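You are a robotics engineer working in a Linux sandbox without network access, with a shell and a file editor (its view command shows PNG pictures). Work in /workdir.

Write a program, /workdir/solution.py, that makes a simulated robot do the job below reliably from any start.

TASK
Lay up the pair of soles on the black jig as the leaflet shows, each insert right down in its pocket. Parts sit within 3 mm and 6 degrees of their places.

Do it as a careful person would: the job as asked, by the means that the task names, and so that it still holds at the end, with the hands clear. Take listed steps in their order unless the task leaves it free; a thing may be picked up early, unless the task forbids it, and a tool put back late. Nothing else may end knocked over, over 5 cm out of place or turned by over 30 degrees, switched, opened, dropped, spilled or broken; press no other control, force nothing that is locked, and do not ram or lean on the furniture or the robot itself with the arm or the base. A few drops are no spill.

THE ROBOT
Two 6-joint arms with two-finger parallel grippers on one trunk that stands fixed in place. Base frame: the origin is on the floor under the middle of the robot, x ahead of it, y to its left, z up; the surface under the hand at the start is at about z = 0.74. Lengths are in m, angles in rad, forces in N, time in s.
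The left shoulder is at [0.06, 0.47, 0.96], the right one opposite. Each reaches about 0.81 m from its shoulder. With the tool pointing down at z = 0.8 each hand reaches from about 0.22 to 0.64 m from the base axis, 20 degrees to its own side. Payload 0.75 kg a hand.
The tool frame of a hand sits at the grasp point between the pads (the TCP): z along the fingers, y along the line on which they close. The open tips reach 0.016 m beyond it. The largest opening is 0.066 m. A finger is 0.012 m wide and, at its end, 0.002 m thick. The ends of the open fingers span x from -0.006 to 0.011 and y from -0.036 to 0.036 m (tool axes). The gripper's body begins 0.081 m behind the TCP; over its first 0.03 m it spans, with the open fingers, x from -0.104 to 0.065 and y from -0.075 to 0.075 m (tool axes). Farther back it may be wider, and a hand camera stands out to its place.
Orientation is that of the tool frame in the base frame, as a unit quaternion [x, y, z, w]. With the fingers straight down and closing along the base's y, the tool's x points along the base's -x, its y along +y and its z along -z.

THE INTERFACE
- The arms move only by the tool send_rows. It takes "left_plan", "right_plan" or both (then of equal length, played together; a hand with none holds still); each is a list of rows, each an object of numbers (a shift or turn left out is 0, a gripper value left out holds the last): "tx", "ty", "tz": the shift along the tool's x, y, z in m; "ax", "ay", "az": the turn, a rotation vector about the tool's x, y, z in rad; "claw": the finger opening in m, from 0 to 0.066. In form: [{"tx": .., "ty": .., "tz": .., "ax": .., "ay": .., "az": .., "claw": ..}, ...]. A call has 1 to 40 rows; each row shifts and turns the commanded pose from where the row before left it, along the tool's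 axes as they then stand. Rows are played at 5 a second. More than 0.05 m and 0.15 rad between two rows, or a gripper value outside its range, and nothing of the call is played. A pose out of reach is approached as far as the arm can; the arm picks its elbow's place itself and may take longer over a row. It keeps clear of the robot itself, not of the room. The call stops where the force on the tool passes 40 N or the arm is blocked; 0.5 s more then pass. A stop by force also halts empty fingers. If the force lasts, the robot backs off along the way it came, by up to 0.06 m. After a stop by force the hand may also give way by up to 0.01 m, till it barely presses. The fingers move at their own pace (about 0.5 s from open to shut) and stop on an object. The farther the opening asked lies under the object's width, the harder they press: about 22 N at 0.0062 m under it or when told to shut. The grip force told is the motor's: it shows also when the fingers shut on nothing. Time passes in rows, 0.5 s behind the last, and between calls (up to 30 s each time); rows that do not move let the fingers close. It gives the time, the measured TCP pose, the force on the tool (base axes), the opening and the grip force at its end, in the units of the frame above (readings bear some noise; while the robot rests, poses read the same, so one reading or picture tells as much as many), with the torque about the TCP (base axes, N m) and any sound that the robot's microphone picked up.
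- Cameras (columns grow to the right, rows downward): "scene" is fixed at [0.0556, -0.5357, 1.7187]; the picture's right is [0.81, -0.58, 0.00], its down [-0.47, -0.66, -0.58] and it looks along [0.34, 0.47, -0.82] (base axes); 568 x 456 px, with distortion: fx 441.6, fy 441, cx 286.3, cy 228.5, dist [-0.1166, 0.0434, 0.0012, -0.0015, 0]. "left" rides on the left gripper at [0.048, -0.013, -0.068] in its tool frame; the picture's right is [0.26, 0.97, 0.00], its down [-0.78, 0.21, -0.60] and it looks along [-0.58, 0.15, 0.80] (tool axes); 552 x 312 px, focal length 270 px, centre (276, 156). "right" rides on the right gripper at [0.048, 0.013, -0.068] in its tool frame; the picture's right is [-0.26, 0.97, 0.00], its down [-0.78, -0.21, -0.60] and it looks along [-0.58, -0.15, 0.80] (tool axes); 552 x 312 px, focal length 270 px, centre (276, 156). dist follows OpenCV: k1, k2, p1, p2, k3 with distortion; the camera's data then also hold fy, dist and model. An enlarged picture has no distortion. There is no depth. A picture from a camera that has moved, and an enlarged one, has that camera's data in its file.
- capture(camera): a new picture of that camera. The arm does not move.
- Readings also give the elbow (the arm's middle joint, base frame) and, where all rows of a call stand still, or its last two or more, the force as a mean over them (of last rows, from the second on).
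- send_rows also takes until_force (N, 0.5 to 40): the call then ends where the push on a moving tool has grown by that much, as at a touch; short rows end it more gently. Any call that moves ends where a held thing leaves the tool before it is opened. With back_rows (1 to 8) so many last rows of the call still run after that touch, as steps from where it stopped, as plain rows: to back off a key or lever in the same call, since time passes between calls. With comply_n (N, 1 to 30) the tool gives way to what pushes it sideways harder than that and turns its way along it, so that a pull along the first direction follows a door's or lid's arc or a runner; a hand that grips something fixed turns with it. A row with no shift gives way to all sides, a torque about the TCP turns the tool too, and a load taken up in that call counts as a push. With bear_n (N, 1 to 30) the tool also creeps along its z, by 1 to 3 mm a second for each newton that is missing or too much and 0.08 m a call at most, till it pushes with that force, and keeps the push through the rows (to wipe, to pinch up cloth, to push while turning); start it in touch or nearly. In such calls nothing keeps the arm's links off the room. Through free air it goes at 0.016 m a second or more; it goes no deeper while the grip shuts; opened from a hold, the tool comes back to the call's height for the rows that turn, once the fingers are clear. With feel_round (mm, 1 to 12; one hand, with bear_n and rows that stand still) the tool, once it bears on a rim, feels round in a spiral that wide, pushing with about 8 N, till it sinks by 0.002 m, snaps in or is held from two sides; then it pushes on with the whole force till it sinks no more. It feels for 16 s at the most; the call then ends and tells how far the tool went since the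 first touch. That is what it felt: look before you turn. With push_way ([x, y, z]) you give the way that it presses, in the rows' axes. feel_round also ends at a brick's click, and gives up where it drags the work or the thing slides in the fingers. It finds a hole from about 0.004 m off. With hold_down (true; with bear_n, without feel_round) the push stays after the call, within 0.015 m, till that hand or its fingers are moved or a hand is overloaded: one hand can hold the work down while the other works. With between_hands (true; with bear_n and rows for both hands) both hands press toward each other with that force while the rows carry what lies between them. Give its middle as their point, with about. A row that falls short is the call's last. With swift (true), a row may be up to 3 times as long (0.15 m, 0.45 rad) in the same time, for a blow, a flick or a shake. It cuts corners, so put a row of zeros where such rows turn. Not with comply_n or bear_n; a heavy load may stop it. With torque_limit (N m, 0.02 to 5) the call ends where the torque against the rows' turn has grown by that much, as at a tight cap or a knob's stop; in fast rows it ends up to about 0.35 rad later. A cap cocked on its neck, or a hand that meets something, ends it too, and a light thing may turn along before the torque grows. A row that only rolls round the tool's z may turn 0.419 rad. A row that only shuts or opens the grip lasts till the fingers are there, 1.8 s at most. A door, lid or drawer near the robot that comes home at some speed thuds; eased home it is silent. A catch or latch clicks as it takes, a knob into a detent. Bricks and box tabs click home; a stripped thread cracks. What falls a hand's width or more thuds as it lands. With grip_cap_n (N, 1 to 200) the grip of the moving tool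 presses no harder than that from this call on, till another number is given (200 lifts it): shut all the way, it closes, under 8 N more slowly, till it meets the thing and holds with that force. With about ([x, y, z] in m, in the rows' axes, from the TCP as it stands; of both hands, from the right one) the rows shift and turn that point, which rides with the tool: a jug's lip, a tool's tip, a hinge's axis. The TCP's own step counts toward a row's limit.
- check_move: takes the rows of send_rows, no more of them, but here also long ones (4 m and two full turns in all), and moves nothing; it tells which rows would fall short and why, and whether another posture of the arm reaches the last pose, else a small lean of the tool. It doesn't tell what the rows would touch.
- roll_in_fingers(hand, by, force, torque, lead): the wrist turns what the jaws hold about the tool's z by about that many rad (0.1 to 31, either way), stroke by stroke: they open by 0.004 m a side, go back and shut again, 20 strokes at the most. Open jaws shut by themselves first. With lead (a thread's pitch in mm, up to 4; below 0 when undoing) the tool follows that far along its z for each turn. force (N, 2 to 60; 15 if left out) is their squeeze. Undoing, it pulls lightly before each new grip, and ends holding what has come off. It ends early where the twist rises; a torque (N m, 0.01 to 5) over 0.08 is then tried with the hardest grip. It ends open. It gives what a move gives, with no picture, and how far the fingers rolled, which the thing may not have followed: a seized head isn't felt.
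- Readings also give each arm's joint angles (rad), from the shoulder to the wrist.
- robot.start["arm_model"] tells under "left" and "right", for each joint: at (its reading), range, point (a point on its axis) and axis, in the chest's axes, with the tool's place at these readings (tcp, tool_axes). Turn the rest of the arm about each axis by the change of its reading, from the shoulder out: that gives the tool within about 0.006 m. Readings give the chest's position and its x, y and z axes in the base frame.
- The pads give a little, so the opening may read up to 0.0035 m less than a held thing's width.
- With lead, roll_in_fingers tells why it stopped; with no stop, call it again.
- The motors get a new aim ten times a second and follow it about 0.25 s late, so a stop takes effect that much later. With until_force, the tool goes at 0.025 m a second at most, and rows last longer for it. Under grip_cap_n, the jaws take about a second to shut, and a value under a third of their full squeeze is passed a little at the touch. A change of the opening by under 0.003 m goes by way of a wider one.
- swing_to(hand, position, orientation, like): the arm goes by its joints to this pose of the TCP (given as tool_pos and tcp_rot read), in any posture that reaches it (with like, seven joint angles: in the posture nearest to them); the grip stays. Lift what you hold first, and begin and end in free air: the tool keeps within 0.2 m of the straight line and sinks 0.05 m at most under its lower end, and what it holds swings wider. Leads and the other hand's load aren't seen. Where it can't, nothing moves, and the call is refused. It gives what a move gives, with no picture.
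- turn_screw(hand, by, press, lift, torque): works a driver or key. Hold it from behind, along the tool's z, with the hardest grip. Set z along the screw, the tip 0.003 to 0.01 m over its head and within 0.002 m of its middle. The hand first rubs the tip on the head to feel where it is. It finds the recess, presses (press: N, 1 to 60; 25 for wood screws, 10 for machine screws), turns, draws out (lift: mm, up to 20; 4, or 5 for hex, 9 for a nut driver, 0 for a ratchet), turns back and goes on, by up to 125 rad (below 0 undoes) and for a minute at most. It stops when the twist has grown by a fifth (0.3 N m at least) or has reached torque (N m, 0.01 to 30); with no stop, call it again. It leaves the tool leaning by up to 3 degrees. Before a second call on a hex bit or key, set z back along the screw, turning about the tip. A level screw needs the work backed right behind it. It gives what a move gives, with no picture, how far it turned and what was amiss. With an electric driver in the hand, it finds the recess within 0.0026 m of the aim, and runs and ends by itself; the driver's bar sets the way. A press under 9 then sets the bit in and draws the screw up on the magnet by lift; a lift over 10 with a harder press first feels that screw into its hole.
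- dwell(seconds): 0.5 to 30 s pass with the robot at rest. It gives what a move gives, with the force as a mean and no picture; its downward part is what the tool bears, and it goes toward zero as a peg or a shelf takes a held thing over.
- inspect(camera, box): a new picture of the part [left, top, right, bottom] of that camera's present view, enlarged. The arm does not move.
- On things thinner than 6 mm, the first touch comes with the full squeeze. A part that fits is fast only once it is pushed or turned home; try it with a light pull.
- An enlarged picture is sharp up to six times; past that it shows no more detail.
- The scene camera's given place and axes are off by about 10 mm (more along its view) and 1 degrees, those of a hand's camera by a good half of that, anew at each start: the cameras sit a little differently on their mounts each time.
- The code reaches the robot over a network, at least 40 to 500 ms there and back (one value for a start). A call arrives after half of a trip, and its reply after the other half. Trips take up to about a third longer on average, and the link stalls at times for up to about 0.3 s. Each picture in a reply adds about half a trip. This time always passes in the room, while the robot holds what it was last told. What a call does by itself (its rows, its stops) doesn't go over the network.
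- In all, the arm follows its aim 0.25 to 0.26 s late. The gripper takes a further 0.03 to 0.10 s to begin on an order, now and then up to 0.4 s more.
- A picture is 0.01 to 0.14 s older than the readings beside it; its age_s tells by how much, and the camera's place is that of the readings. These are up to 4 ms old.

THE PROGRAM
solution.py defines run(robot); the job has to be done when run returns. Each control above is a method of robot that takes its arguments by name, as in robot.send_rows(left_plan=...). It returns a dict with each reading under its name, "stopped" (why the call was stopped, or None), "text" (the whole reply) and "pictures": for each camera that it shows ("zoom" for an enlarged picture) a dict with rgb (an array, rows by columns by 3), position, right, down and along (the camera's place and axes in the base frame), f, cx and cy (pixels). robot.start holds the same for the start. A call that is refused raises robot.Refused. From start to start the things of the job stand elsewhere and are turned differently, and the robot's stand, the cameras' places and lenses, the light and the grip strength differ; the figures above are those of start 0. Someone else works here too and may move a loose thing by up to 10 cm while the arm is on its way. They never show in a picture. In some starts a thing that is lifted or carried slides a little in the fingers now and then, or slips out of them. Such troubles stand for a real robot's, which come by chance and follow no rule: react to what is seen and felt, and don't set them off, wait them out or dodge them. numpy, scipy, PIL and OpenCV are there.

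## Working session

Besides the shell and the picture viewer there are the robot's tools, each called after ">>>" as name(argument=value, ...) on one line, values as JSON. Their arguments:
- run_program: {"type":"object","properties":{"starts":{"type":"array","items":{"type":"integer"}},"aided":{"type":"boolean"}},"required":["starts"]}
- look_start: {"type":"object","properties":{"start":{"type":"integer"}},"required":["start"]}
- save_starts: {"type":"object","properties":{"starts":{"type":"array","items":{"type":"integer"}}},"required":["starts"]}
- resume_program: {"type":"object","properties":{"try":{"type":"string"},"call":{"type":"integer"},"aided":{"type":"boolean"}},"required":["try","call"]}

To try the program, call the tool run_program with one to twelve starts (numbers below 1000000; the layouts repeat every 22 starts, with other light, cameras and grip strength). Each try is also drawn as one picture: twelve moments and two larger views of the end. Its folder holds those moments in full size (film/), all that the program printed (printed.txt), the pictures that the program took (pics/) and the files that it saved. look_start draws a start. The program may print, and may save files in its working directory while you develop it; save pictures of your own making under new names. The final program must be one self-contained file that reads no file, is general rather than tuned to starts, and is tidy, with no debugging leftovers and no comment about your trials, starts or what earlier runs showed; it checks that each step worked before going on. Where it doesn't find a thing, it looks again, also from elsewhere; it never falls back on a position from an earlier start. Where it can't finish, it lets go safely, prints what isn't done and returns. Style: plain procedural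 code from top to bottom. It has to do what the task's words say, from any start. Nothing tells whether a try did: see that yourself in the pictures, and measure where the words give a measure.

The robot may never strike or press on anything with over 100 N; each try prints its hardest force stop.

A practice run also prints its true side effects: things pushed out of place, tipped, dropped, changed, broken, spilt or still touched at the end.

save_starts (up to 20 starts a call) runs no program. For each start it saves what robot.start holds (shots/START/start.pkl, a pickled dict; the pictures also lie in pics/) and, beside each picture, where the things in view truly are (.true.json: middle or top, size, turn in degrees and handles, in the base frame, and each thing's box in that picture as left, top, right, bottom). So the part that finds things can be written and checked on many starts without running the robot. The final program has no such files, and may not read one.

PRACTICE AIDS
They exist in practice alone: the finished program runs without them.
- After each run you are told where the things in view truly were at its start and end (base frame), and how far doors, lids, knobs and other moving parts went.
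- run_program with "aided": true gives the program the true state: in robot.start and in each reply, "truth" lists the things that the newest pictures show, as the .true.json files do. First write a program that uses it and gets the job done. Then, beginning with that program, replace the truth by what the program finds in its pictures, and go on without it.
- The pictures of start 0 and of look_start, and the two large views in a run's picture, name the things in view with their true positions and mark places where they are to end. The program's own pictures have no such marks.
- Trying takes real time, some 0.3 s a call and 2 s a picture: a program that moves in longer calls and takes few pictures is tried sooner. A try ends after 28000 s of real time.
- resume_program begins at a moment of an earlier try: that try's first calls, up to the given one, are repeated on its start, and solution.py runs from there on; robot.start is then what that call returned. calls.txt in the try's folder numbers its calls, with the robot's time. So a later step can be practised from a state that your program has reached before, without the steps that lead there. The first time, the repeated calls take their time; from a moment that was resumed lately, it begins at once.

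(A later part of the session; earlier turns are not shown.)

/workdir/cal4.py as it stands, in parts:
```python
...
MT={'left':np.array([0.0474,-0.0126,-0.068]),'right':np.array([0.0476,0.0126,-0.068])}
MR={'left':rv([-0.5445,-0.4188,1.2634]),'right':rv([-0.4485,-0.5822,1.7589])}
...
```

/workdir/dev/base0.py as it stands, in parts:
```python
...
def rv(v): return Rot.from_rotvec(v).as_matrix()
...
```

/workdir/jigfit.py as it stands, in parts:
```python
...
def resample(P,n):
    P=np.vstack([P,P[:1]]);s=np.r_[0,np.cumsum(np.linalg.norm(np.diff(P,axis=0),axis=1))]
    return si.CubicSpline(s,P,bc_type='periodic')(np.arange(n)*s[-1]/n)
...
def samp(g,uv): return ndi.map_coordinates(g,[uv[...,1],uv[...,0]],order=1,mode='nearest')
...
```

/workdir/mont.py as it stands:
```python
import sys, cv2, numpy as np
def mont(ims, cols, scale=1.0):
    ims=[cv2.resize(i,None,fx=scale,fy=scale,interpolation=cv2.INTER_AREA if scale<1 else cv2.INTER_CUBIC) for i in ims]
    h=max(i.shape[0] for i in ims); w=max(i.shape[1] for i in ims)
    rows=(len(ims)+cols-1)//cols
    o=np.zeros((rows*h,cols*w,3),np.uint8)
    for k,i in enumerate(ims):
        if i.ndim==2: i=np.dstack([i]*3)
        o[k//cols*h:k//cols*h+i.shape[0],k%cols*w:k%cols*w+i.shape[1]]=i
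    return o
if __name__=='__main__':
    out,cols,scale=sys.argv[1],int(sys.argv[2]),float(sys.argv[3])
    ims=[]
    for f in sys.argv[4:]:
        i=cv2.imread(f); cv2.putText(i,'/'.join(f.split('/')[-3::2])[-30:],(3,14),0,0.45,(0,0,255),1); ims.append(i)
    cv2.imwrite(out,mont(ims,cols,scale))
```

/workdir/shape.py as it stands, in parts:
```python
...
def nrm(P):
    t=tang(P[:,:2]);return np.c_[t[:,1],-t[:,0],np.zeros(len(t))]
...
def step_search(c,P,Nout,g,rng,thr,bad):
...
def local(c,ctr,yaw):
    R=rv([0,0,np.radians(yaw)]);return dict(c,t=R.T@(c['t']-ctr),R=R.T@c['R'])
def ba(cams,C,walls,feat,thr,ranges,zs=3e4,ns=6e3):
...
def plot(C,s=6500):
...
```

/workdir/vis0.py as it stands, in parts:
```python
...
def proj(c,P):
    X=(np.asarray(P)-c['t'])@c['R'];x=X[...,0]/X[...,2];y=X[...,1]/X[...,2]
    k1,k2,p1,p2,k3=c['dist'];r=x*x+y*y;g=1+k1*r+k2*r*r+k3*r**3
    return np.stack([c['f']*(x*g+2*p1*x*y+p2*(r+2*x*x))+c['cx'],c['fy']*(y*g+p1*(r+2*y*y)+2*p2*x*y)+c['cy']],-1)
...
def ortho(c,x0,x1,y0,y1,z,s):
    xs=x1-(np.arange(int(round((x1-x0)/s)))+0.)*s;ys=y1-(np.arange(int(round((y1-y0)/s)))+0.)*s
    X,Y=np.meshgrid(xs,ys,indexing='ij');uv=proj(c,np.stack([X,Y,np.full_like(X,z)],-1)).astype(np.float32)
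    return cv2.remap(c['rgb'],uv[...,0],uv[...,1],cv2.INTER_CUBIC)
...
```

View /workdir/tmp/a.png

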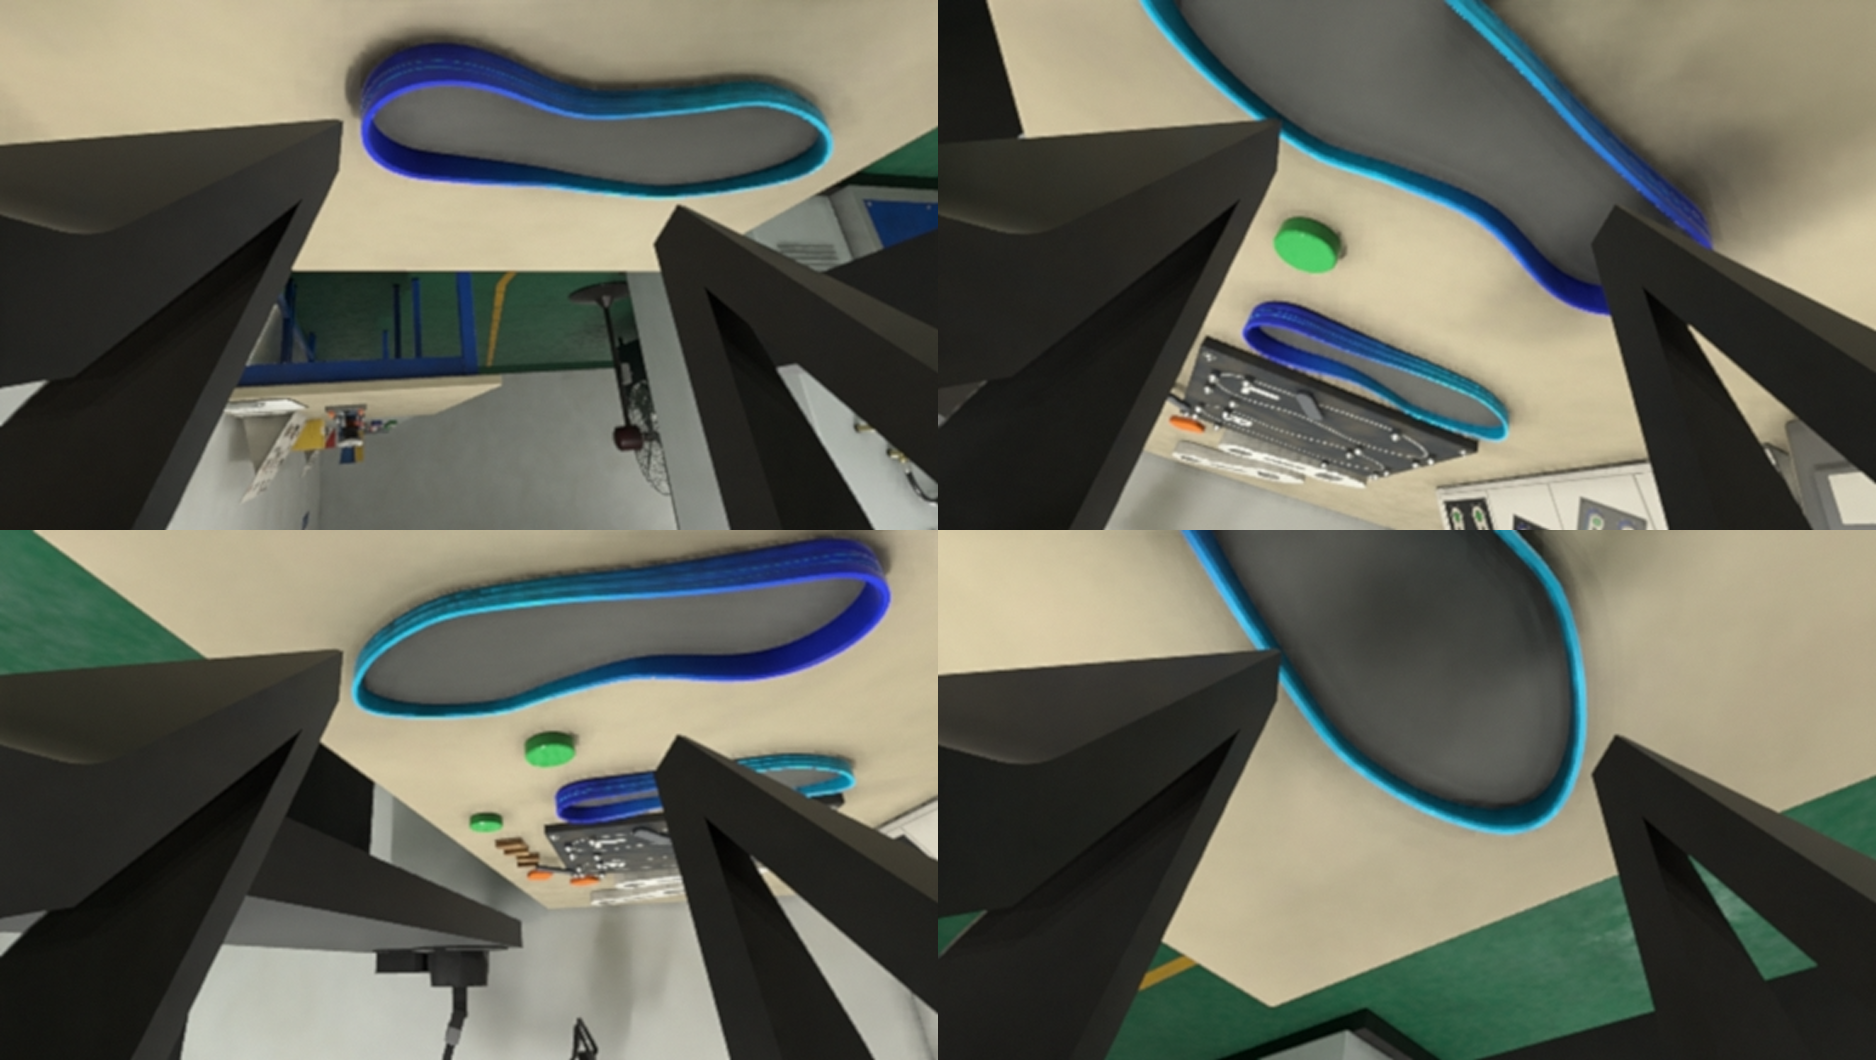

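View /workdir/tmp/b.png

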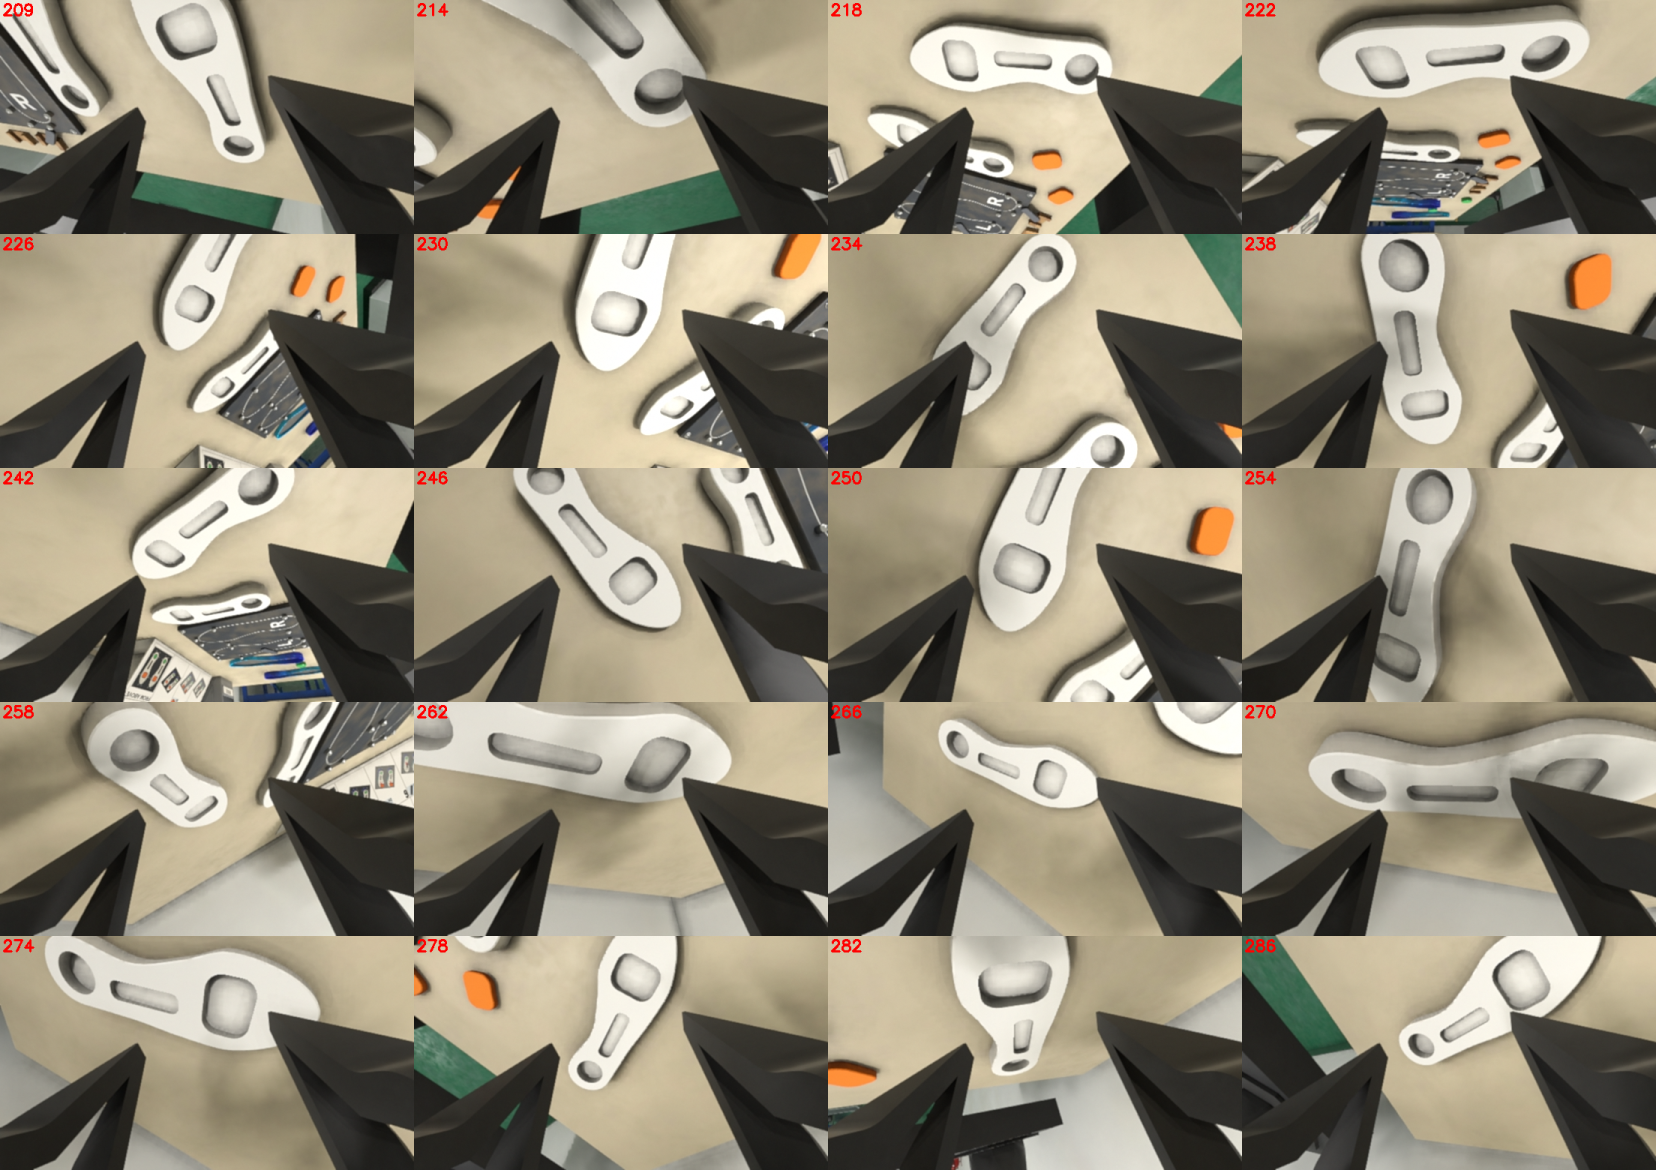

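```bash
cd /workdir && cat > shape2.py <<'E'
from shape import *
M,S,cm,co=pickle.load(open('tmp/shape1.pkl','rb'))
def resid(cams,P,Pother,sg,thr,rng=3,mask=None):
    E=[];I=[]
    for c in cams:
        Nn=nrm(P)*sg;m,n,ok=step_search(c,P,Nn,c['g'],rng,thr,c['bad'])
        if Pother is not None: ok&=((proj(c,P)-proj(c,Pother))*n).sum(1)>1.5
        e=((proj(c,P)-m)*n).sum(1);dn=((proj(c,P+nrm(P)*1e-3)-proj(c,P))*n).sum(1);dz=((proj(c,P+[0,0,1e-3])-proj(c,P))*n).sum(1)
        E.append(np.c_[e,dn,dz,np.arange(len(P))][ok])
    return np.vstack(E)
def solve(E):
    s=least_squares(lambda x:E[:,0]+E[:,1:3]@x,[0,0],loss='cauchy',f_scale=.4);return s.x,np.median(np.abs(s.fun)),len(E)
P=resample(S['ot'][:,:2],100);S['ot']=np.c_[P,S['ot'][:,2]]
par=dict(ob=[-.0005,.001],ib=[-.003,.004])
def ring(k): return np.c_[(S['ot']+nrm(S['ot'])*par[k][0])[:,:2],np.full(100,par[k][1])]
S['it']=S['ot']-nrm(S['ot'])*.003
for it in range(4):
    S['ob']=ring('ob');S['ib']=ring('ib')
    ba(co,S,[(['ot','ob'],1),(['it','ib'],-1)],None,6,(4,3),zs=4e3,ns=2e3)
    for k,o,sg in(('ob','ot',1),('ib','it',-1)):
        for j in range(3):
            x,r,n=solve(resid(co,ring(k),S[o],sg,3));par[k]=list(np.array(par[k])+x/1000)
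        print(k,np.array(par[k])*1000,r,n)
S['ob']=ring('ob');S['ib']=ring('ib')
d=S['it']-S['ot'];print('it-ot n',np.percentile((d*nrm(S['ot'])).sum(1)*1000,[10,50,90]),'z',np.percentile(d[:,2]*1000,[10,50,90]))
ba(cm,M,[(['top'],1),(['heel'],-1),(['shank'],-1),(['pad'],-1)],None,4,(3,2,2,2),zs=6e3,ns=1e3)
for c in cm+co: del c['bad']
pickle.dump((M,S,cm,co),open('tmp/shape2.pkl','wb'))
wr('a',np.vstack([plot(M.values()),plot(S.values())]))
for k,P in {**M,**S}.items(): print(k,P.min(0)*1000,P.max(0)*1000,np.ptp(P,axis=0)*1000)
E
python shape2.py
```

```text
4 med 0.288 {'ot': 1093, 'ob': 446, 'it': 493, 'ib': 962}
3 med 0.109 {'ot': 1096, 'ob': 444, 'it': 513, 'ib': 938}
cam shift [0.0924 0.1091 0.1769 0.7102 0.5358 0.7092]
ob [-0.6937 -0.5761] 0.2079909619789503 359
ib [-2.106   2.2507] 0.6271857839545636 848
4 med 0.146 {'ot': 1105, 'ob': 435, 'it': 545, 'ib': 908}
3 med 0.114 {'ot': 1108, 'ob': 432, 'it': 538, 'ib': 913}
cam shift [0.0796 0.0869 0.0636 0.5048 0.3759 0.4036]
ob [-0.753  -0.7622] 0.1941490245832022 354
ib [-1.9538  1.9558] 0.6260647180008212 832
4 med 0.154 {'ot': 1109, 'ob': 432, 'it': 556, 'ib': 896}
3 med 0.118 {'ot': 1110, 'ob': 430, 'it': 548, 'ib': 904}
cam shift [0.0686 0.0692 0.0425 0.3939 0.2882 0.28  ]
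ob [-0.774  -0.8393] 0.19245912756250108 350
ib [-1.8477  1.7608] 0.6287129349364398 824
4 med 0.156 {'ot': 1116, 'ob': 425, 'it': 561, 'ib': 891}
3 med 0.121 {'ot': 1113, 'ob': 427, 'it': 553, 'ib': 899}
cam shift [0.0558 0.063  0.0375 0.3429 0.2478 0.2358]
ob [-0.7916 -0.8868] 0.21114583798771197 349
ib [-1.7962  1.6599] 0.6199904489744756 819
it-ot n [-3.3331 -3.1278 -2.9525] z [-2.0645 -1.1784 -0.3516]
3 med 0.101 {'top': 1691, 'heel': 408, 'shank': 803, 'pad': 695}
2 med 0.099 {'top': 1689, 'heel': 408, 'shank': 803, 'pad': 695}
2 med 0.097 {'top': 1689, 'heel': 408, 'shank': 803, 'pad': 695}
2 med 0.097 {'top': 1689, 'heel': 408, 'shank': 803, 'pad': 695}
cam shift [0.0487 0.0554 0.0557 0.31   0.2027 0.1947]
top [-112.5098  -36.5128   11.3935] [108.0397  37.9429  21.7047] [220.5495  74.4557  10.3112]
heel [-99.2829 -18.1385  20.0457] [-64.5594  16.4301  21.6094] [34.7234 34.5686  1.5637]
shank [-50.8319 -15.1057  16.3062] [10.2765  1.9772 19.1414] [61.1084 17.0829  2.8352]
pad [ 29.8195 -22.8525  13.4006] [66.8941 24.1537 15.3323] [37.0745 47.0062  1.9317]
ot [-109.2416  -41.9326   10.2143] [119.2998  39.5132  16.5181] [228.5414  81.4458   6.3039]
ob [-108.4502  -41.141    -0.8868] [118.5087  38.7216  -0.8868] [226.9588  79.8626   0.    ]
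it [-106.3903  -38.7833    8.9568] [116.007   36.4284  15.3315] [222.3973  75.2116   6.3747]
ib [-107.4456  -40.1364    1.6599] [117.5046  37.7171   1.6599] [224.9503  77.8534   0.    ]
```

View /workdir/tmp/a.png

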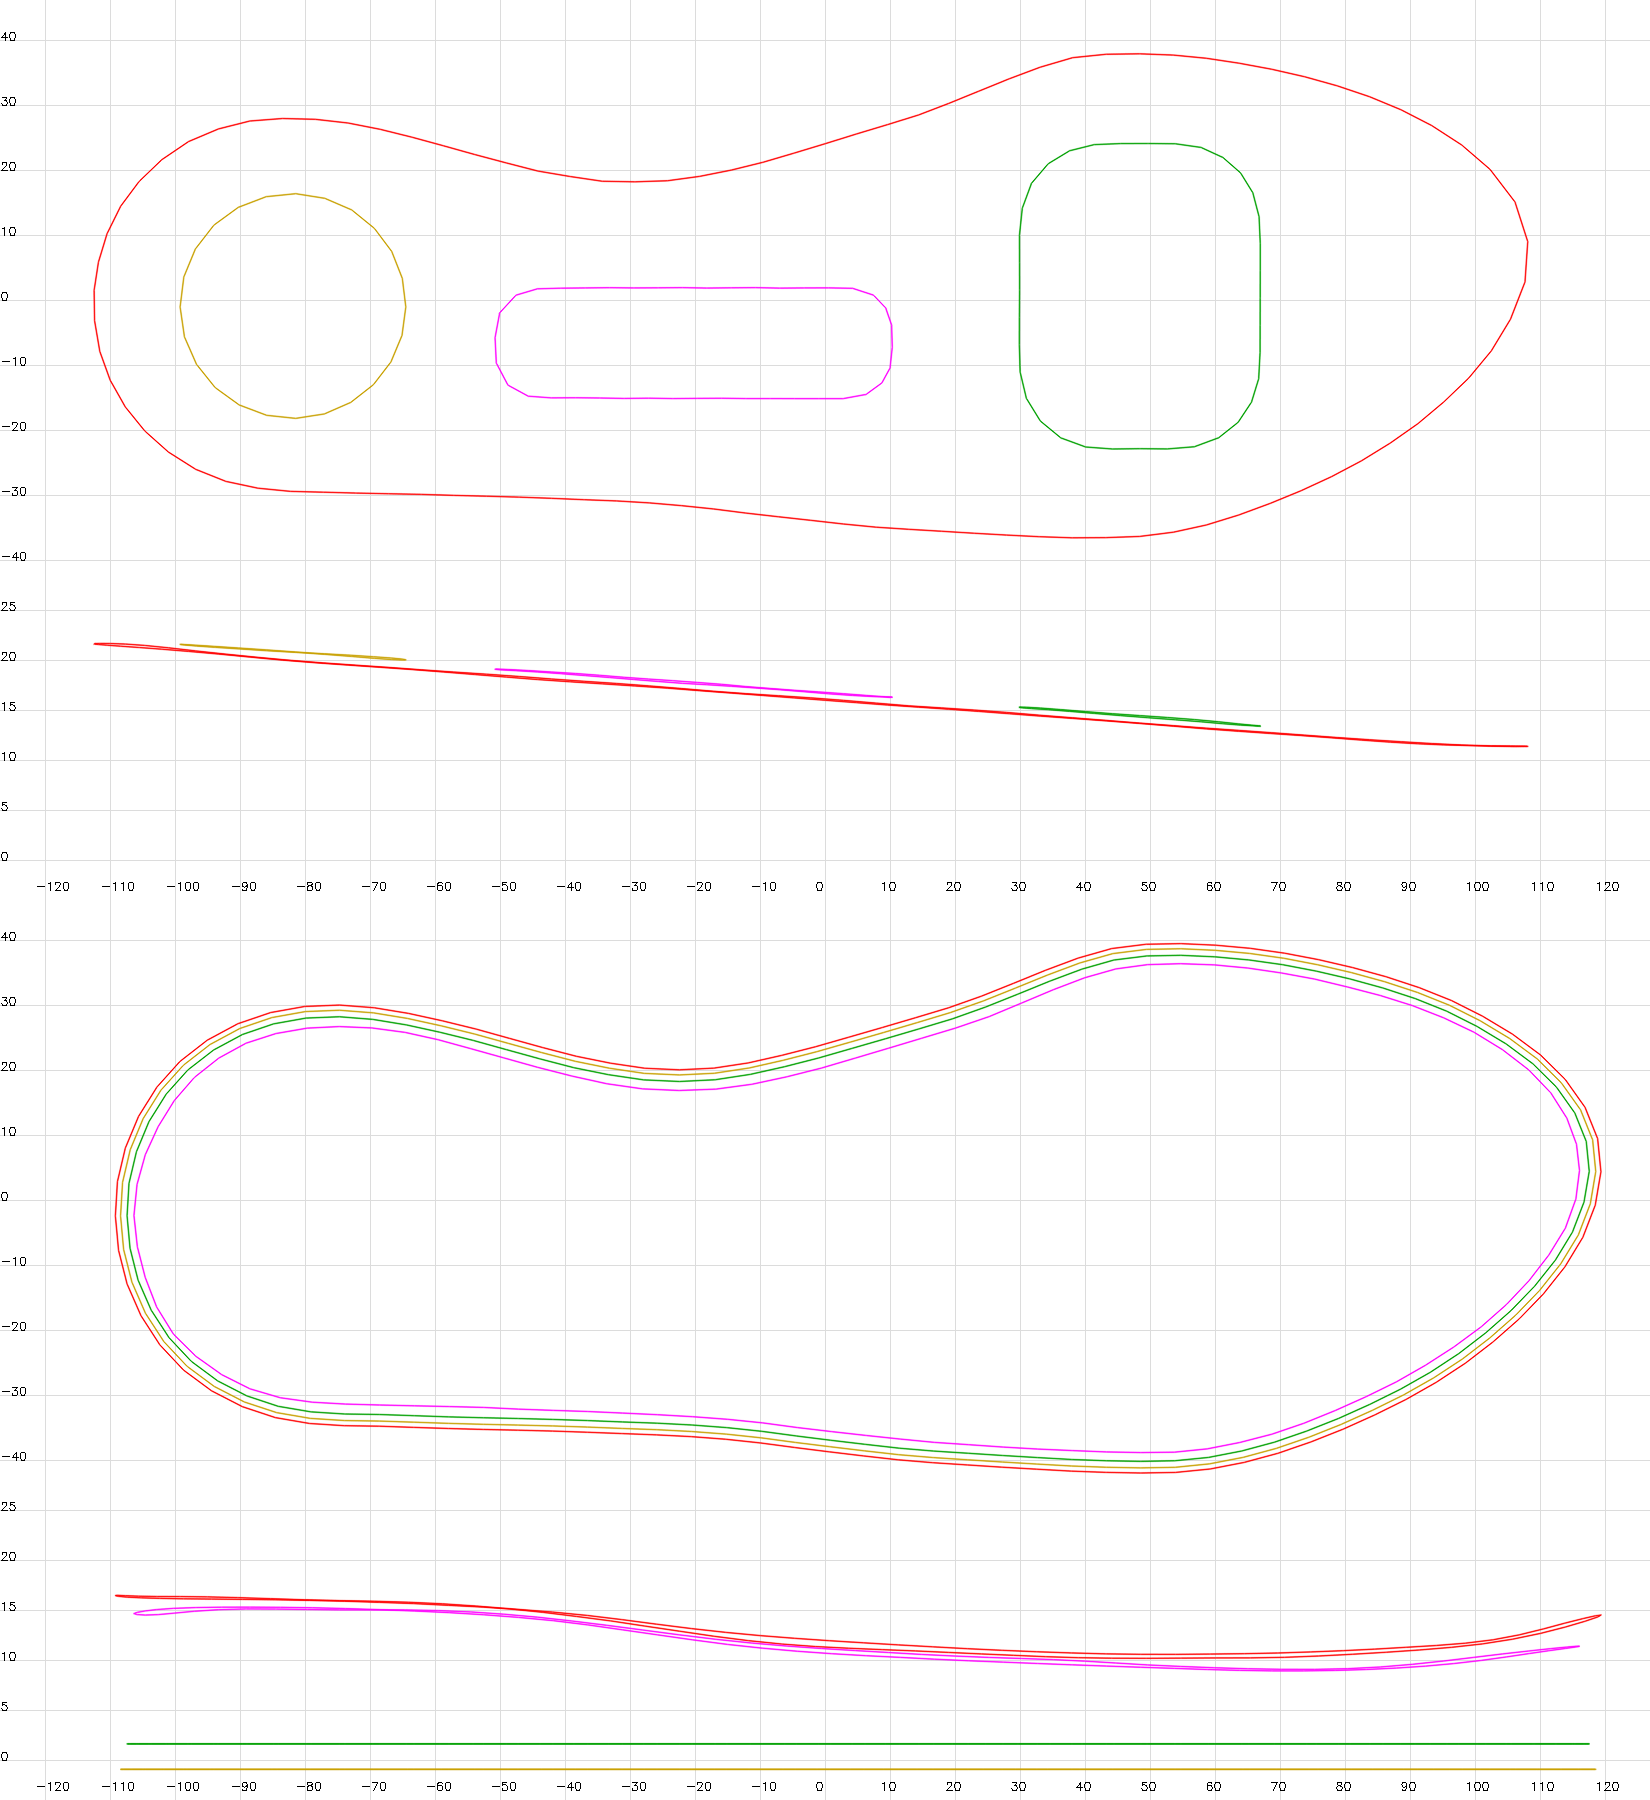

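```bash
cd /workdir && cat > shape3.py <<'E'
from shape import *
M,S,cm,co=pickle.load(open('tmp/shape2.pkl','rb'))
for c in cm+co:
    a=c['rgb'].astype(np.float32);dark=(a.max(2)<62)&(np.ptp(a,axis=2)<18);dark=cv2.morphologyEx(dark.astype(np.uint8),cv2.MORPH_OPEN,np.ones((9,9)));c['bad']=cv2.dilate(dark,np.ones((13,13))).astype(np.float32)
def profile(cams,P,sg,zs,f):
    # mean feature along the wall as a function of the height
    out=np.zeros((len(P),len(zs)));W=np.zeros(len(P))
    for c in cams:
        g=f(c['rgb'].astype(np.float32));v=c['t']-P;v/=np.linalg.norm(v,axis=1)[:,None];face=(v*nrm(P)*sg).sum(1)
        Q=np.repeat(P[:,None],len(zs),1);Q[...,2]=zs;uv=proj(c,Q);px=np.linalg.norm(uv[:,0]-uv[:,-1],axis=1)
        ok=(face>.4)&(samp(c['bad'],uv).max(1)<.1)&(uv.min((1,2))>2)&(uv[...,0].max(1)<550)&(uv[...,1].max(1)<310)
        w=ok*px**2;out+=samp(g,uv)*w[:,None];W+=w
    return out/np.maximum(W,1e-9)[:,None]
zs=np.arange(-.005,.025,.0001)
ims=[]
def rgbprof(cams,P,sg):
    o=np.dstack([profile(cams,P,sg,zs,lambda a:a[...,k]) for k in range(3)]);im=cv2.resize(np.clip(o*1.2,0,255).astype(np.uint8).transpose(1,0,2)[::-1],(400,600),interpolation=cv2.INTER_NEAREST)
    for z in range(-4,25,2): y=int((25-z)*20);cv2.line(im,(0,y),(12,y),(255,0,0));cv2.putText(im,str(z),(14,y+4),0,.4,(255,0,0))
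    return im
from mont import mont
ims=[rgbprof(co,S['ot'],1),rgbprof(co,S['ot']-nrm(S['ot'])*.0031,-1),rgbprof(cm,M['top'],1)]+[rgbprof(cm,M[k],-1) for k in('heel','shank','pad')]
wr('a',mont(ims,3));print(S['ot'][::12,0],M['top'][::12,0])
E
python shape3.py
```

```text
[ 0.0547 -0.0067 -0.0694 -0.1088 -0.058   0.0059  0.0696  0.1184  0.0759] [ 0.0432 -0.0145 -0.0735 -0.1125 -0.0672 -0.0073  0.0535  0.1054  0.0636]
```

View /workdir/tmp/a.png

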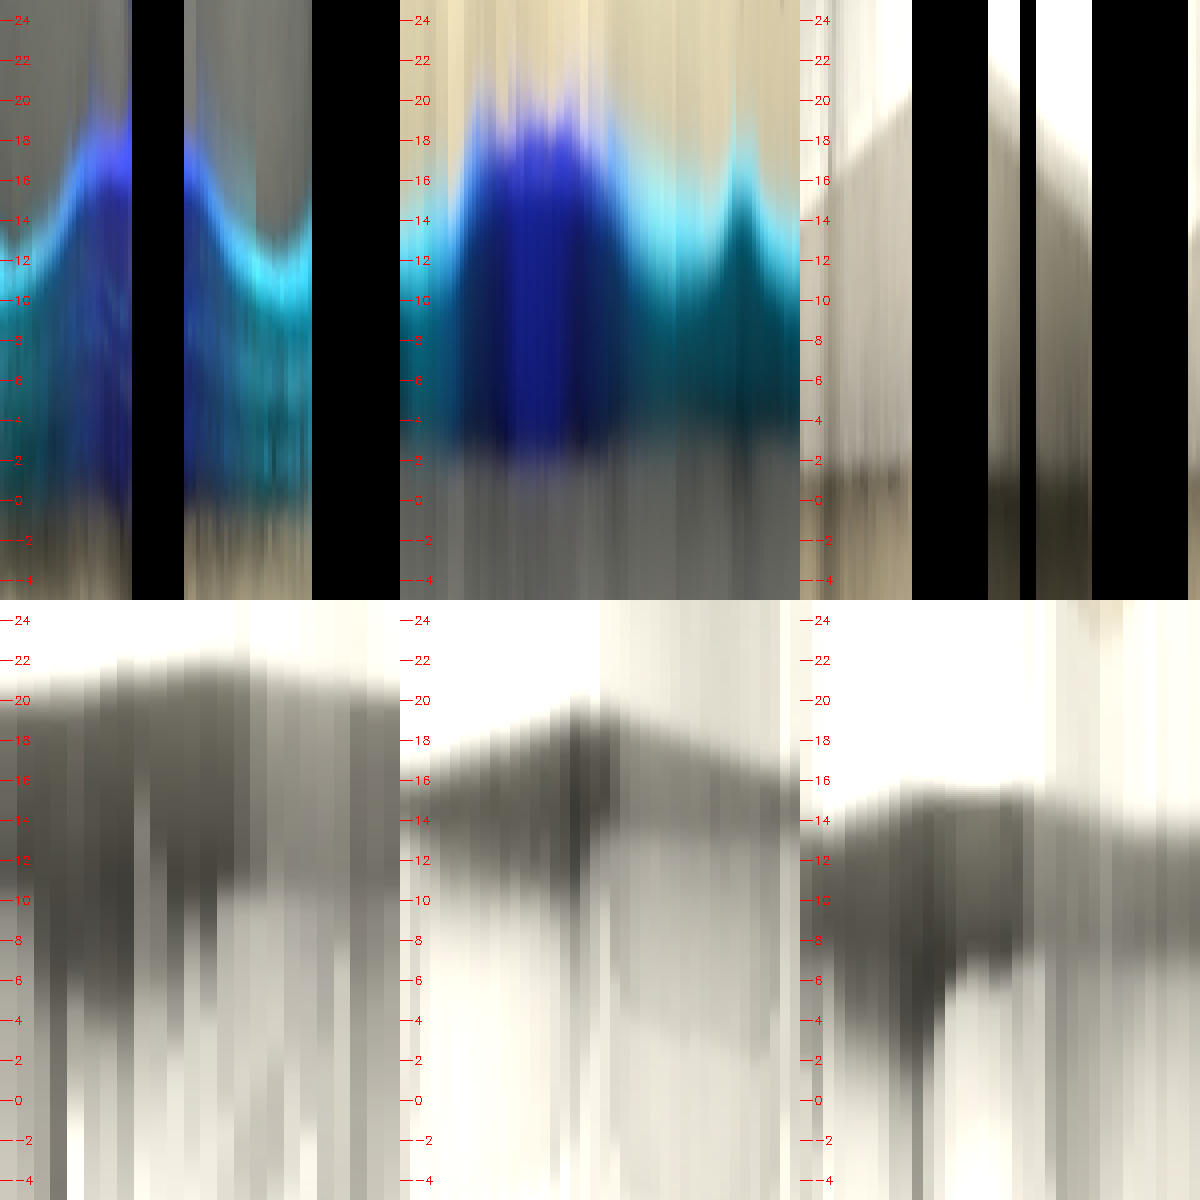

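```bash
cd /workdir && cat > t.py <<'E'
from shape import *
from mont import mont
V=[]
for s,cx in((0,.48),(6,.48),(10,.48),(4,.53),(7,.53)):
    for v in pickle.load(open(f'tmp/pics{s}.pkl','rb')).values():
        if v['tag'] in('jig','pin','pin_zoom'): V.append(local(v['c'],np.array([cx,-.05,.752]),0))
print(len(V))
def avg(x0,x1,y0,y1,z,s,Vs):
    A=[]
    for c in Vs:
        o=ortho(dict(c,rgb=np.dstack([c['rgb'].mean(2),np.ones(c['rgb'].shape[:2])]).astype(np.float32)),x0,x1,y0,y1,z,s);A.append(np.where(o[...,1]>.99,o[...,0],np.nan))
    return np.nanmedian(A,0)
import warnings;warnings.simplefilter('ignore')
ims=[]
for z in(0,.008,.010,.012,.014,.016):
    a=avg(-.145,.145,-.135,.135,z,.0005,V[::4]);ims.append(np.nan_to_num(a).astype(np.uint8))
    if z>0:
        g=cv2.GaussianBlur(np.nan_to_num(a),(0,0),2.5);mx=(g==ndi.maximum_filter(g,21))&(g>115);r,c=np.nonzero(mx)
        print(z,np.round(g[mx].mean()),[(round(145-i*.5,1),round(135-j*.5,1),int(g[i,j])) for i,j in zip(r,c) if j<270])
wr('a',mont(ims,3))
E
python t.py
```

```text
238
0.008 169.0 [(np.float64(145.0), np.float64(51.0), 171), (np.float64(145.0), np.float64(33.0), 170), (np.float64(143.5), np.float64(24.5), 169), (np.float64(141.5), np.float64(5.5), 175), (np.float64(133.0), np.float64(61.0), 180), (np.float64(131.5), np.float64(42.0), 173), (np.float64(131.5), np.float64(10.5), 176), (np.float64(131.0), np.float64(20.5), 169), (np.float64(126.5), np.float64(135.0), 173), (np.float64(114.0), np.float64(111.5), 135), (np.float64(111.0), np.float64(72.0), 200), (np.float64(111.0), np.float64(39.0), 196), (np.float64(101.0), np.float64(135.0), 165), (np.float64(85.0), np.float64(134.0), 174), (np.float64(77.0), np.float64(135.0), 176), (np.float64(53.5), np.float64(107.5), 189), (np.float64(53.5), np.float64(15.0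), 191), (np.float64(52.5), np.float64(135.0), 166), (np.float64(42.5), np.float64(135.0), 164), (np.float64(13.5), np.float64(135.0), 173), (np.float64(-15.5), np.float64(135.0), 173), (np.float64(-72.0), np.float64(135.0), 155), (np.float64(-81.0), np.float64(67.0), 194), (np.float64(-88.0), np.float64(100.5), 176), (np.float64(-88.0), np.float64(25.5), 175), (np.float64(-104.5), np.float64(131.0), 142), (np.float64(-115.5), np.float64(82.5), 169), (np.float64(-115.5), np.float64(43.0), 179), (np.float64(-117.5), np.float64(135.0), 138), (np.float64(-125.0), np.float64(111.5), 118), (np.float64(-141.0), np.float64(135.0), 168), (np.float64(-144.5), np.float64(104.5), 119), (np.float64(-144.5), np.float64(88.0), 142), (np.float64(-144.5), np.float64(75.0), 164), (np.float64(-144.5), np.float64(58.5), 164), (np.float64(-144.5), np.float64(51.5), 165), (np.float64(-144.5), np.float64(21.5), 180), (np.float64(-144.5), np.float64(8.5), 177)]
0.01 167.0 [(np.float64(145.0), np.float64(65.0), 178), (np.float64(145.0), np.float64(49.5), 179), (np.float64(145.0), np.float64(31.5), 170), (np.float64(145.0), np.float64(23.5), 170), (np.float64(143.0), np.float64(8.5), 178), (np.float64(138.5), np.float64(65.0), 177), (np.float64(128.0), np.float64(80.0), 168), (np.float64(128.0), np.float64(59.5), 176), (np.float64(127.0), np.float64(41.0), 173), (np.float64(126.5), np.float64(20.5), 167), (np.float64(126.5), np.float64(11.0), 176), (np.float64(125.5), np.float64(135.0), 174), (np.float64(108.5), np.float64(71.5), 187), (np.float64(108.0), np.float64(38.5), 187), (np.float64(76.5), np.float64(135.0), 177), (np.float64(53.5), np.float64(135.0), 166), (np.float64(53.0), np.float64(106.5), 166), (np.float64(51.0), np.float64(15.0), 176), (np.float64(43.0), np.float64(132.0), 165), (np.float64(12.0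), np.float64(135.0), 174), (np.float64(-18.0), np.float64(135.0), 174), (np.float64(-34.5), np.float64(135.0), 168), (np.float64(-73.0), np.float64(135.0), 156), (np.float64(-80.5), np.float64(67.0), 183), (np.float64(-87.5), np.float64(54.5), 115), (np.float64(-88.0), np.float64(100.0), 157), (np.float64(-88.0), np.float64(25.0), 156), (np.float64(-105.0), np.float64(129.5), 142), (np.float64(-115.0), np.float64(82.0), 149), (np.float64(-115.0), np.float64(42.5), 160), (np.float64(-142.0), np.float64(135.0), 168), (np.float64(-144.5), np.float64(103.0), 117), (np.float64(-144.5), np.float64(87.0), 147), (np.float64(-144.5), np.float64(75.0), 163), (np.float64(-144.5), np.float64(59.5), 164), (np.float64(-144.5), np.float64(52.0), 163), (np.float64(-144.5), np.float64(23.0), 178), (np.float64(-144.5), np.float64(9.5), 176)]
0.012 163.0 [(np.float64(143.0), np.float64(124.0), 164), (np.float64(141.0), np.float64(23.0), 170), (np.float64(140.5), np.float64(135.0), 165), (np.float64(140.5), np.float64(65.5), 180), (np.float64(139.5), np.float64(48.0), 179), (np.float64(137.5), np.float64(32.5), 171), (np.float64(137.5), np.float64(9.0), 179), (np.float64(123.0), np.float64(39.5), 172), (np.float64(122.5), np.float64(60.0), 173), (np.float64(122.5), np.float64(53.5), 173), (np.float64(122.0), np.float64(11.5), 176), (np.float64(120.0), np.float64(135.0), 174), (np.float64(106.0), np.float64(70.5), 172), (np.float64(105.5), np.float64(38.0), 173), (np.float64(84.5), np.float64(133.5), 174), (np.float64(74.5), np.float64(135.0), 177), (np.float64(51.5), np.float64(105.0), 137), (np.float64(48.5), np.float64(15.0), 159), (np.float64(41.5), np.float64(130.5), 165), (np.float64(20.0), np.float64(131.0), 168), (np.float64(9.5), np.float64(133.5), 172), (np.float64(-19.5), np.float64(135.0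), 174), (np.float64(-35.5), np.float64(135.0), 169), (np.float64(-54.5), np.float64(135.0), 159), (np.float64(-76.5), np.float64(135.0), 159), (np.float64(-80.0), np.float64(67.0), 166), (np.float64(-88.0), np.float64(25.0), 136), (np.float64(-88.5), np.float64(98.5), 133), (np.float64(-106.5), np.float64(128.5), 141), (np.float64(-115.0), np.float64(81.0), 120), (np.float64(-115.0), np.float64(42.5), 136), (np.float64(-138.0), np.float64(130.0), 164), (np.float64(-144.5), np.float64(85.0), 149), (np.float64(-144.5), np.float64(74.0), 162), (np.float64(-144.5), np.float64(59.0), 161), (np.float64(-144.5), np.float64(51.5), 162), (np.float64(-144.5), np.float64(22.5), 176), (np.float64(-144.5), np.float64(13.5), 174)]
0.014 162.0 [(np.float64(142.5), np.float64(81.0), 168), (np.float64(138.5), np.float64(65.0), 180), (np.float64(136.0), np.float64(46.0), 179), (np.float64(132.5), np.float64(9.5), 181), (np.float64(131.5), np.float64(23.5), 171), (np.float64(122.5), np.float64(39.0), 171), (np.float64(121.5), np.float64(53.5), 172), (np.float64(118.5), np.float64(135.0), 174), (np.float64(103.0), np.float64(70.0), 156), (np.float64(103.0), np.float64(37.5), 158), (np.float64(82.0), np.float64(131.5), 173), (np.float64(74.0), np.float64(135.0), 173), (np.float64(46.0), np.float64(14.5), 137), (np.float64(38.5), np.float64(129.0), 163), (np.float64(18.5), np.float64(130.0), 168), (np.float64(4.0), np.float64(131.5), 172), (np.float64(-20.5), np.float64(135.0), 174), (np.float64(-53.5), np.float64(135.0), 160), (np.float64(-76.5), np.float64(135.0), 161), (np.float64(-80.0), np.float64(67.0), 150), (np.float64(-109.0), np.float64(127.0), 138), (np.float64(-137.5), np.float64(128.5), 155), (np.float64(-144.5), np.float64(135.0), 155), (np.float64(-144.5), np.float64(83.0), 147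), (np.float64(-144.5), np.float64(73.5), 158), (np.float64(-144.5), np.float64(50.0), 155), (np.float64(-144.5), np.float64(15.5), 173)]
0.016 161.0 [(np.float64(145.0), np.float64(15.5), 170), (np.float64(145.0), np.float64(6.5), 174), (np.float64(138.5), np.float64(79.5), 168), (np.float64(136.5), np.float64(63.0), 179), (np.float64(130.0), np.float64(58.5), 180), (np.float64(129.0), np.float64(42.5), 179), (np.float64(127.5), np.float64(10.5), 182), (np.float64(127.0), np.float64(24.0), 172), (np.float64(116.0), np.float64(132.5), 171), (np.float64(103.0), np.float64(69.0), 148), (np.float64(100.5), np.float64(37.0), 145), (np.float64(80.0), np.float64(130.5), 171), (np.float64(44.0), np.float64(15.5), 120), (np.float64(34.0), np.float64(125.0), 160), (np.float64(3.5), np.float64(132.5), 170), (np.float64(-11.0), np.float64(135.0), 174), (np.float64(-17.0), np.float64(135.0), 174), (np.float64(-54.0), np.float64(135.0), 159), (np.float64(-66.0), np.float64(135.0), 156), (np.float64(-77.5), np.float64(133.5), 161), (np.float64(-80.0), np.float64(67.0), 130), (np.float64(-113.5), np.float64(126.5), 137), (np.float64(-138.0), np.float64(128.5), 146), (np.float64(-144.5), np.float64(73.0), 151), (np.float64(-144.5), np.float64(9.5), 170)]
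```

View /workdir/tmp/a.png

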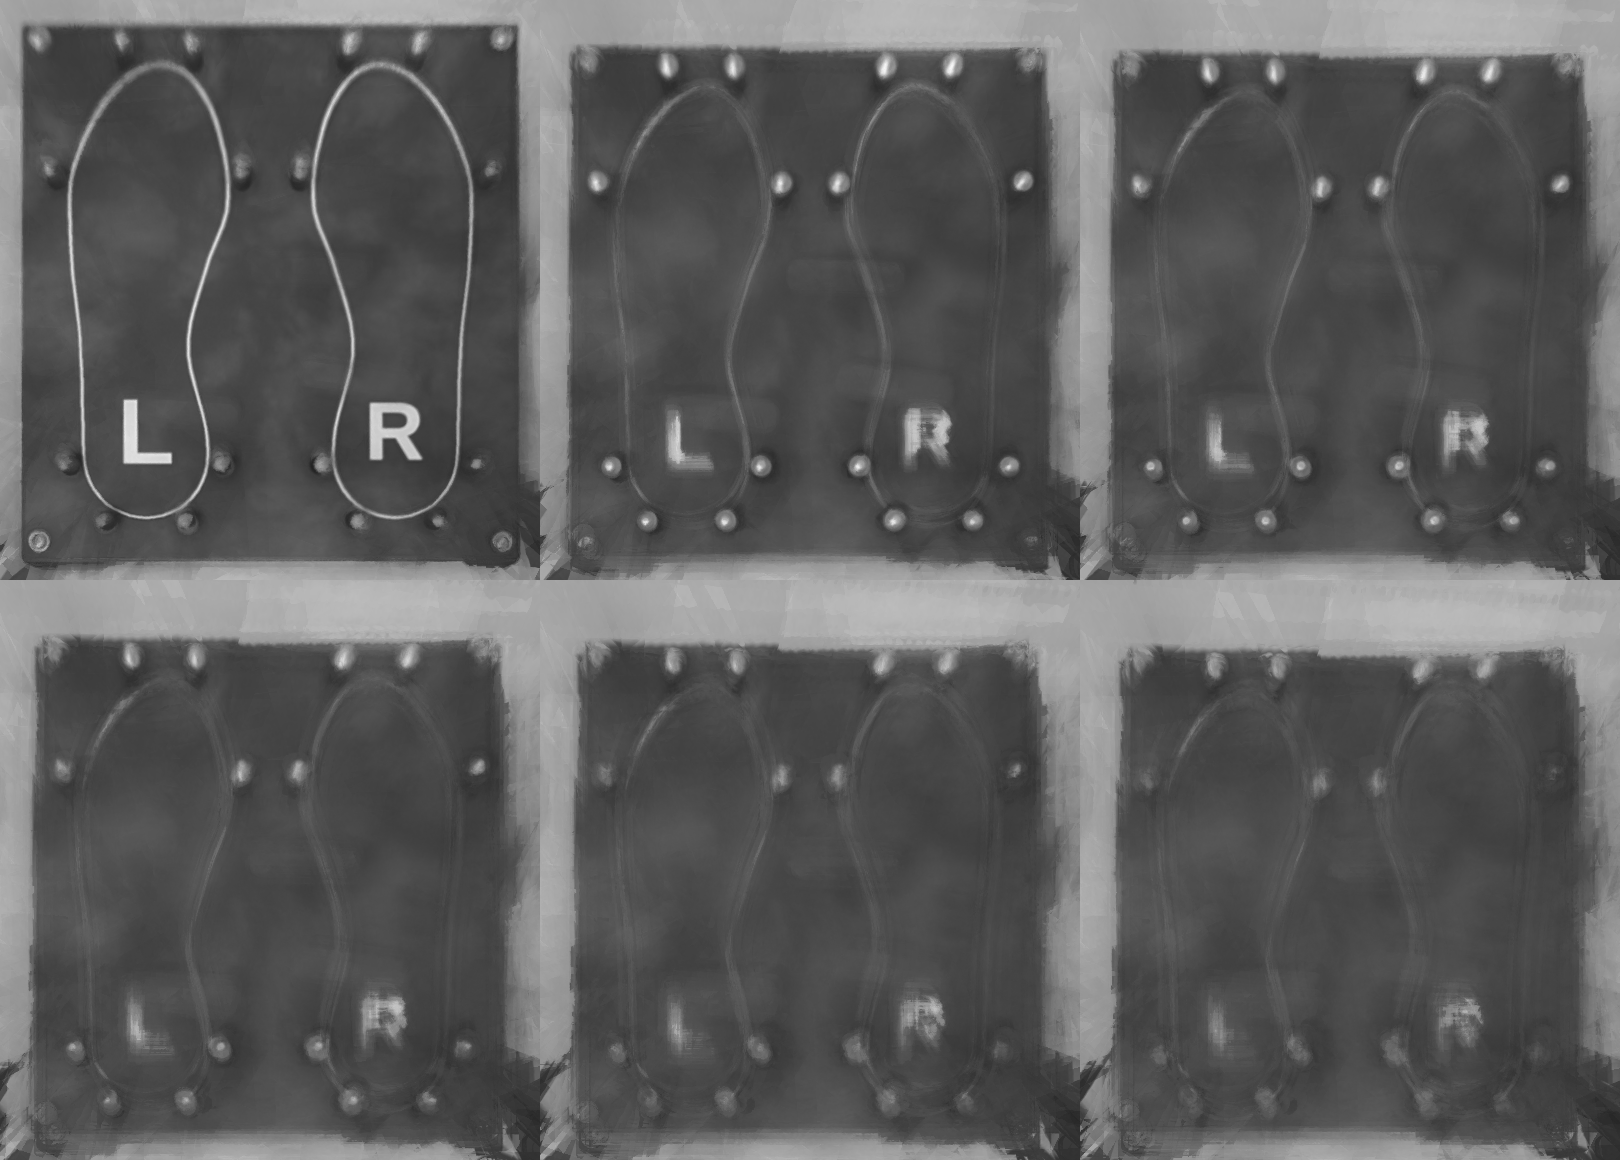

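```bash
cd /workdir && cat > t.py <<'E'
from cal4 import *
from mont import mont
out={}
for s in(0,4,6,7,10):
    V=pickle.load(open(f'tmp/pics{s}.pkl','rb'))
    for h in('left','right'):
        W=[v for v in V.values() if v['h']==h and v['c0']['f']<280 and v['w']>.064]
        a=np.percentile([v['c0']['rgb'] for v in W],75,axis=0).astype(np.uint8);x=W[0]['x']
        out[s,h,.066]=dict(W[0]['c0'],rgb=a,t=MT[h]+x[6:9],R=MR[h]@rv(x[9:12]));print(s,h,x[6:12]*1000)
        for v in V.values():
            if v['h']==h and v['tag']=='fingers' and v['w']<.06: out[s,h,v['w']]=dict(out[s,h,.066],rgb=v['c0']['rgb'])
pickle.dump(out,open('tmp/fing.pkl','wb'))
ims=[]
for k in[(10,'left',.066),(10,'right',.066),(4,'left',.066),(6,'right',.066)]:
    c=out[k];g=np.clip(c['rgb']*2.0,0,255).astype(np.uint8)
    for sy in(-1,1):
        X,Z=np.meshgrid(np.arange(-.04,.04,.0002),np.arange(-.06,.025,.0002));uv=proj(c,np.stack([X,X*0+sy*.033,Z],-1)).astype(np.float32)
        im=cv2.remap(g,uv[...,0],uv[...,1],cv2.INTER_CUBIC)
        for t in range(-40,41,10): cv2.line(im,(200+t*5,0),(200+t*5,425),(255,0,0) if t else (255,255,0));
        for t in range(-60,21,10): cv2.line(im,(0,300+t*5),(400,300+t*5),(255,0,0) if t else (255,255,0))
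        ims.append(im)
wr('a',mont(ims,4))
E
python t.py
```

```text
0 left [ 8.2093 -1.4793 -8.3403  3.0012  1.8154 -0.9831]
0 right [-6.9845  1.4228  0.1466 -9.0471  0.7268 -0.631 ]
4 left [-4.0374  3.1254  4.8643 -4.1428  3.7277  9.6832]
4 right [ 1.4763  6.8871  5.6002 -4.7059  1.0741 -0.3744]
6 left [ 2.2822  0.6701 -6.9832 10.8177  1.5377  0.8619]
6 right [ -0.956    3.5236   2.0053   1.3851 -13.9483 -10.814 ]
7 left [ 6.1723 -4.1822 -7.1207  2.6714 -2.9178 -4.2269]
7 right [ 4.6047  2.7712 -0.1377  8.0976 -0.8426 -0.2058]
10 left [ -4.7607  -6.7569   2.8042 -10.1815   0.975    2.8855]
10 right [ 7.4155  4.0384 -2.6087  2.6949 -4.7356 -4.1449]
```

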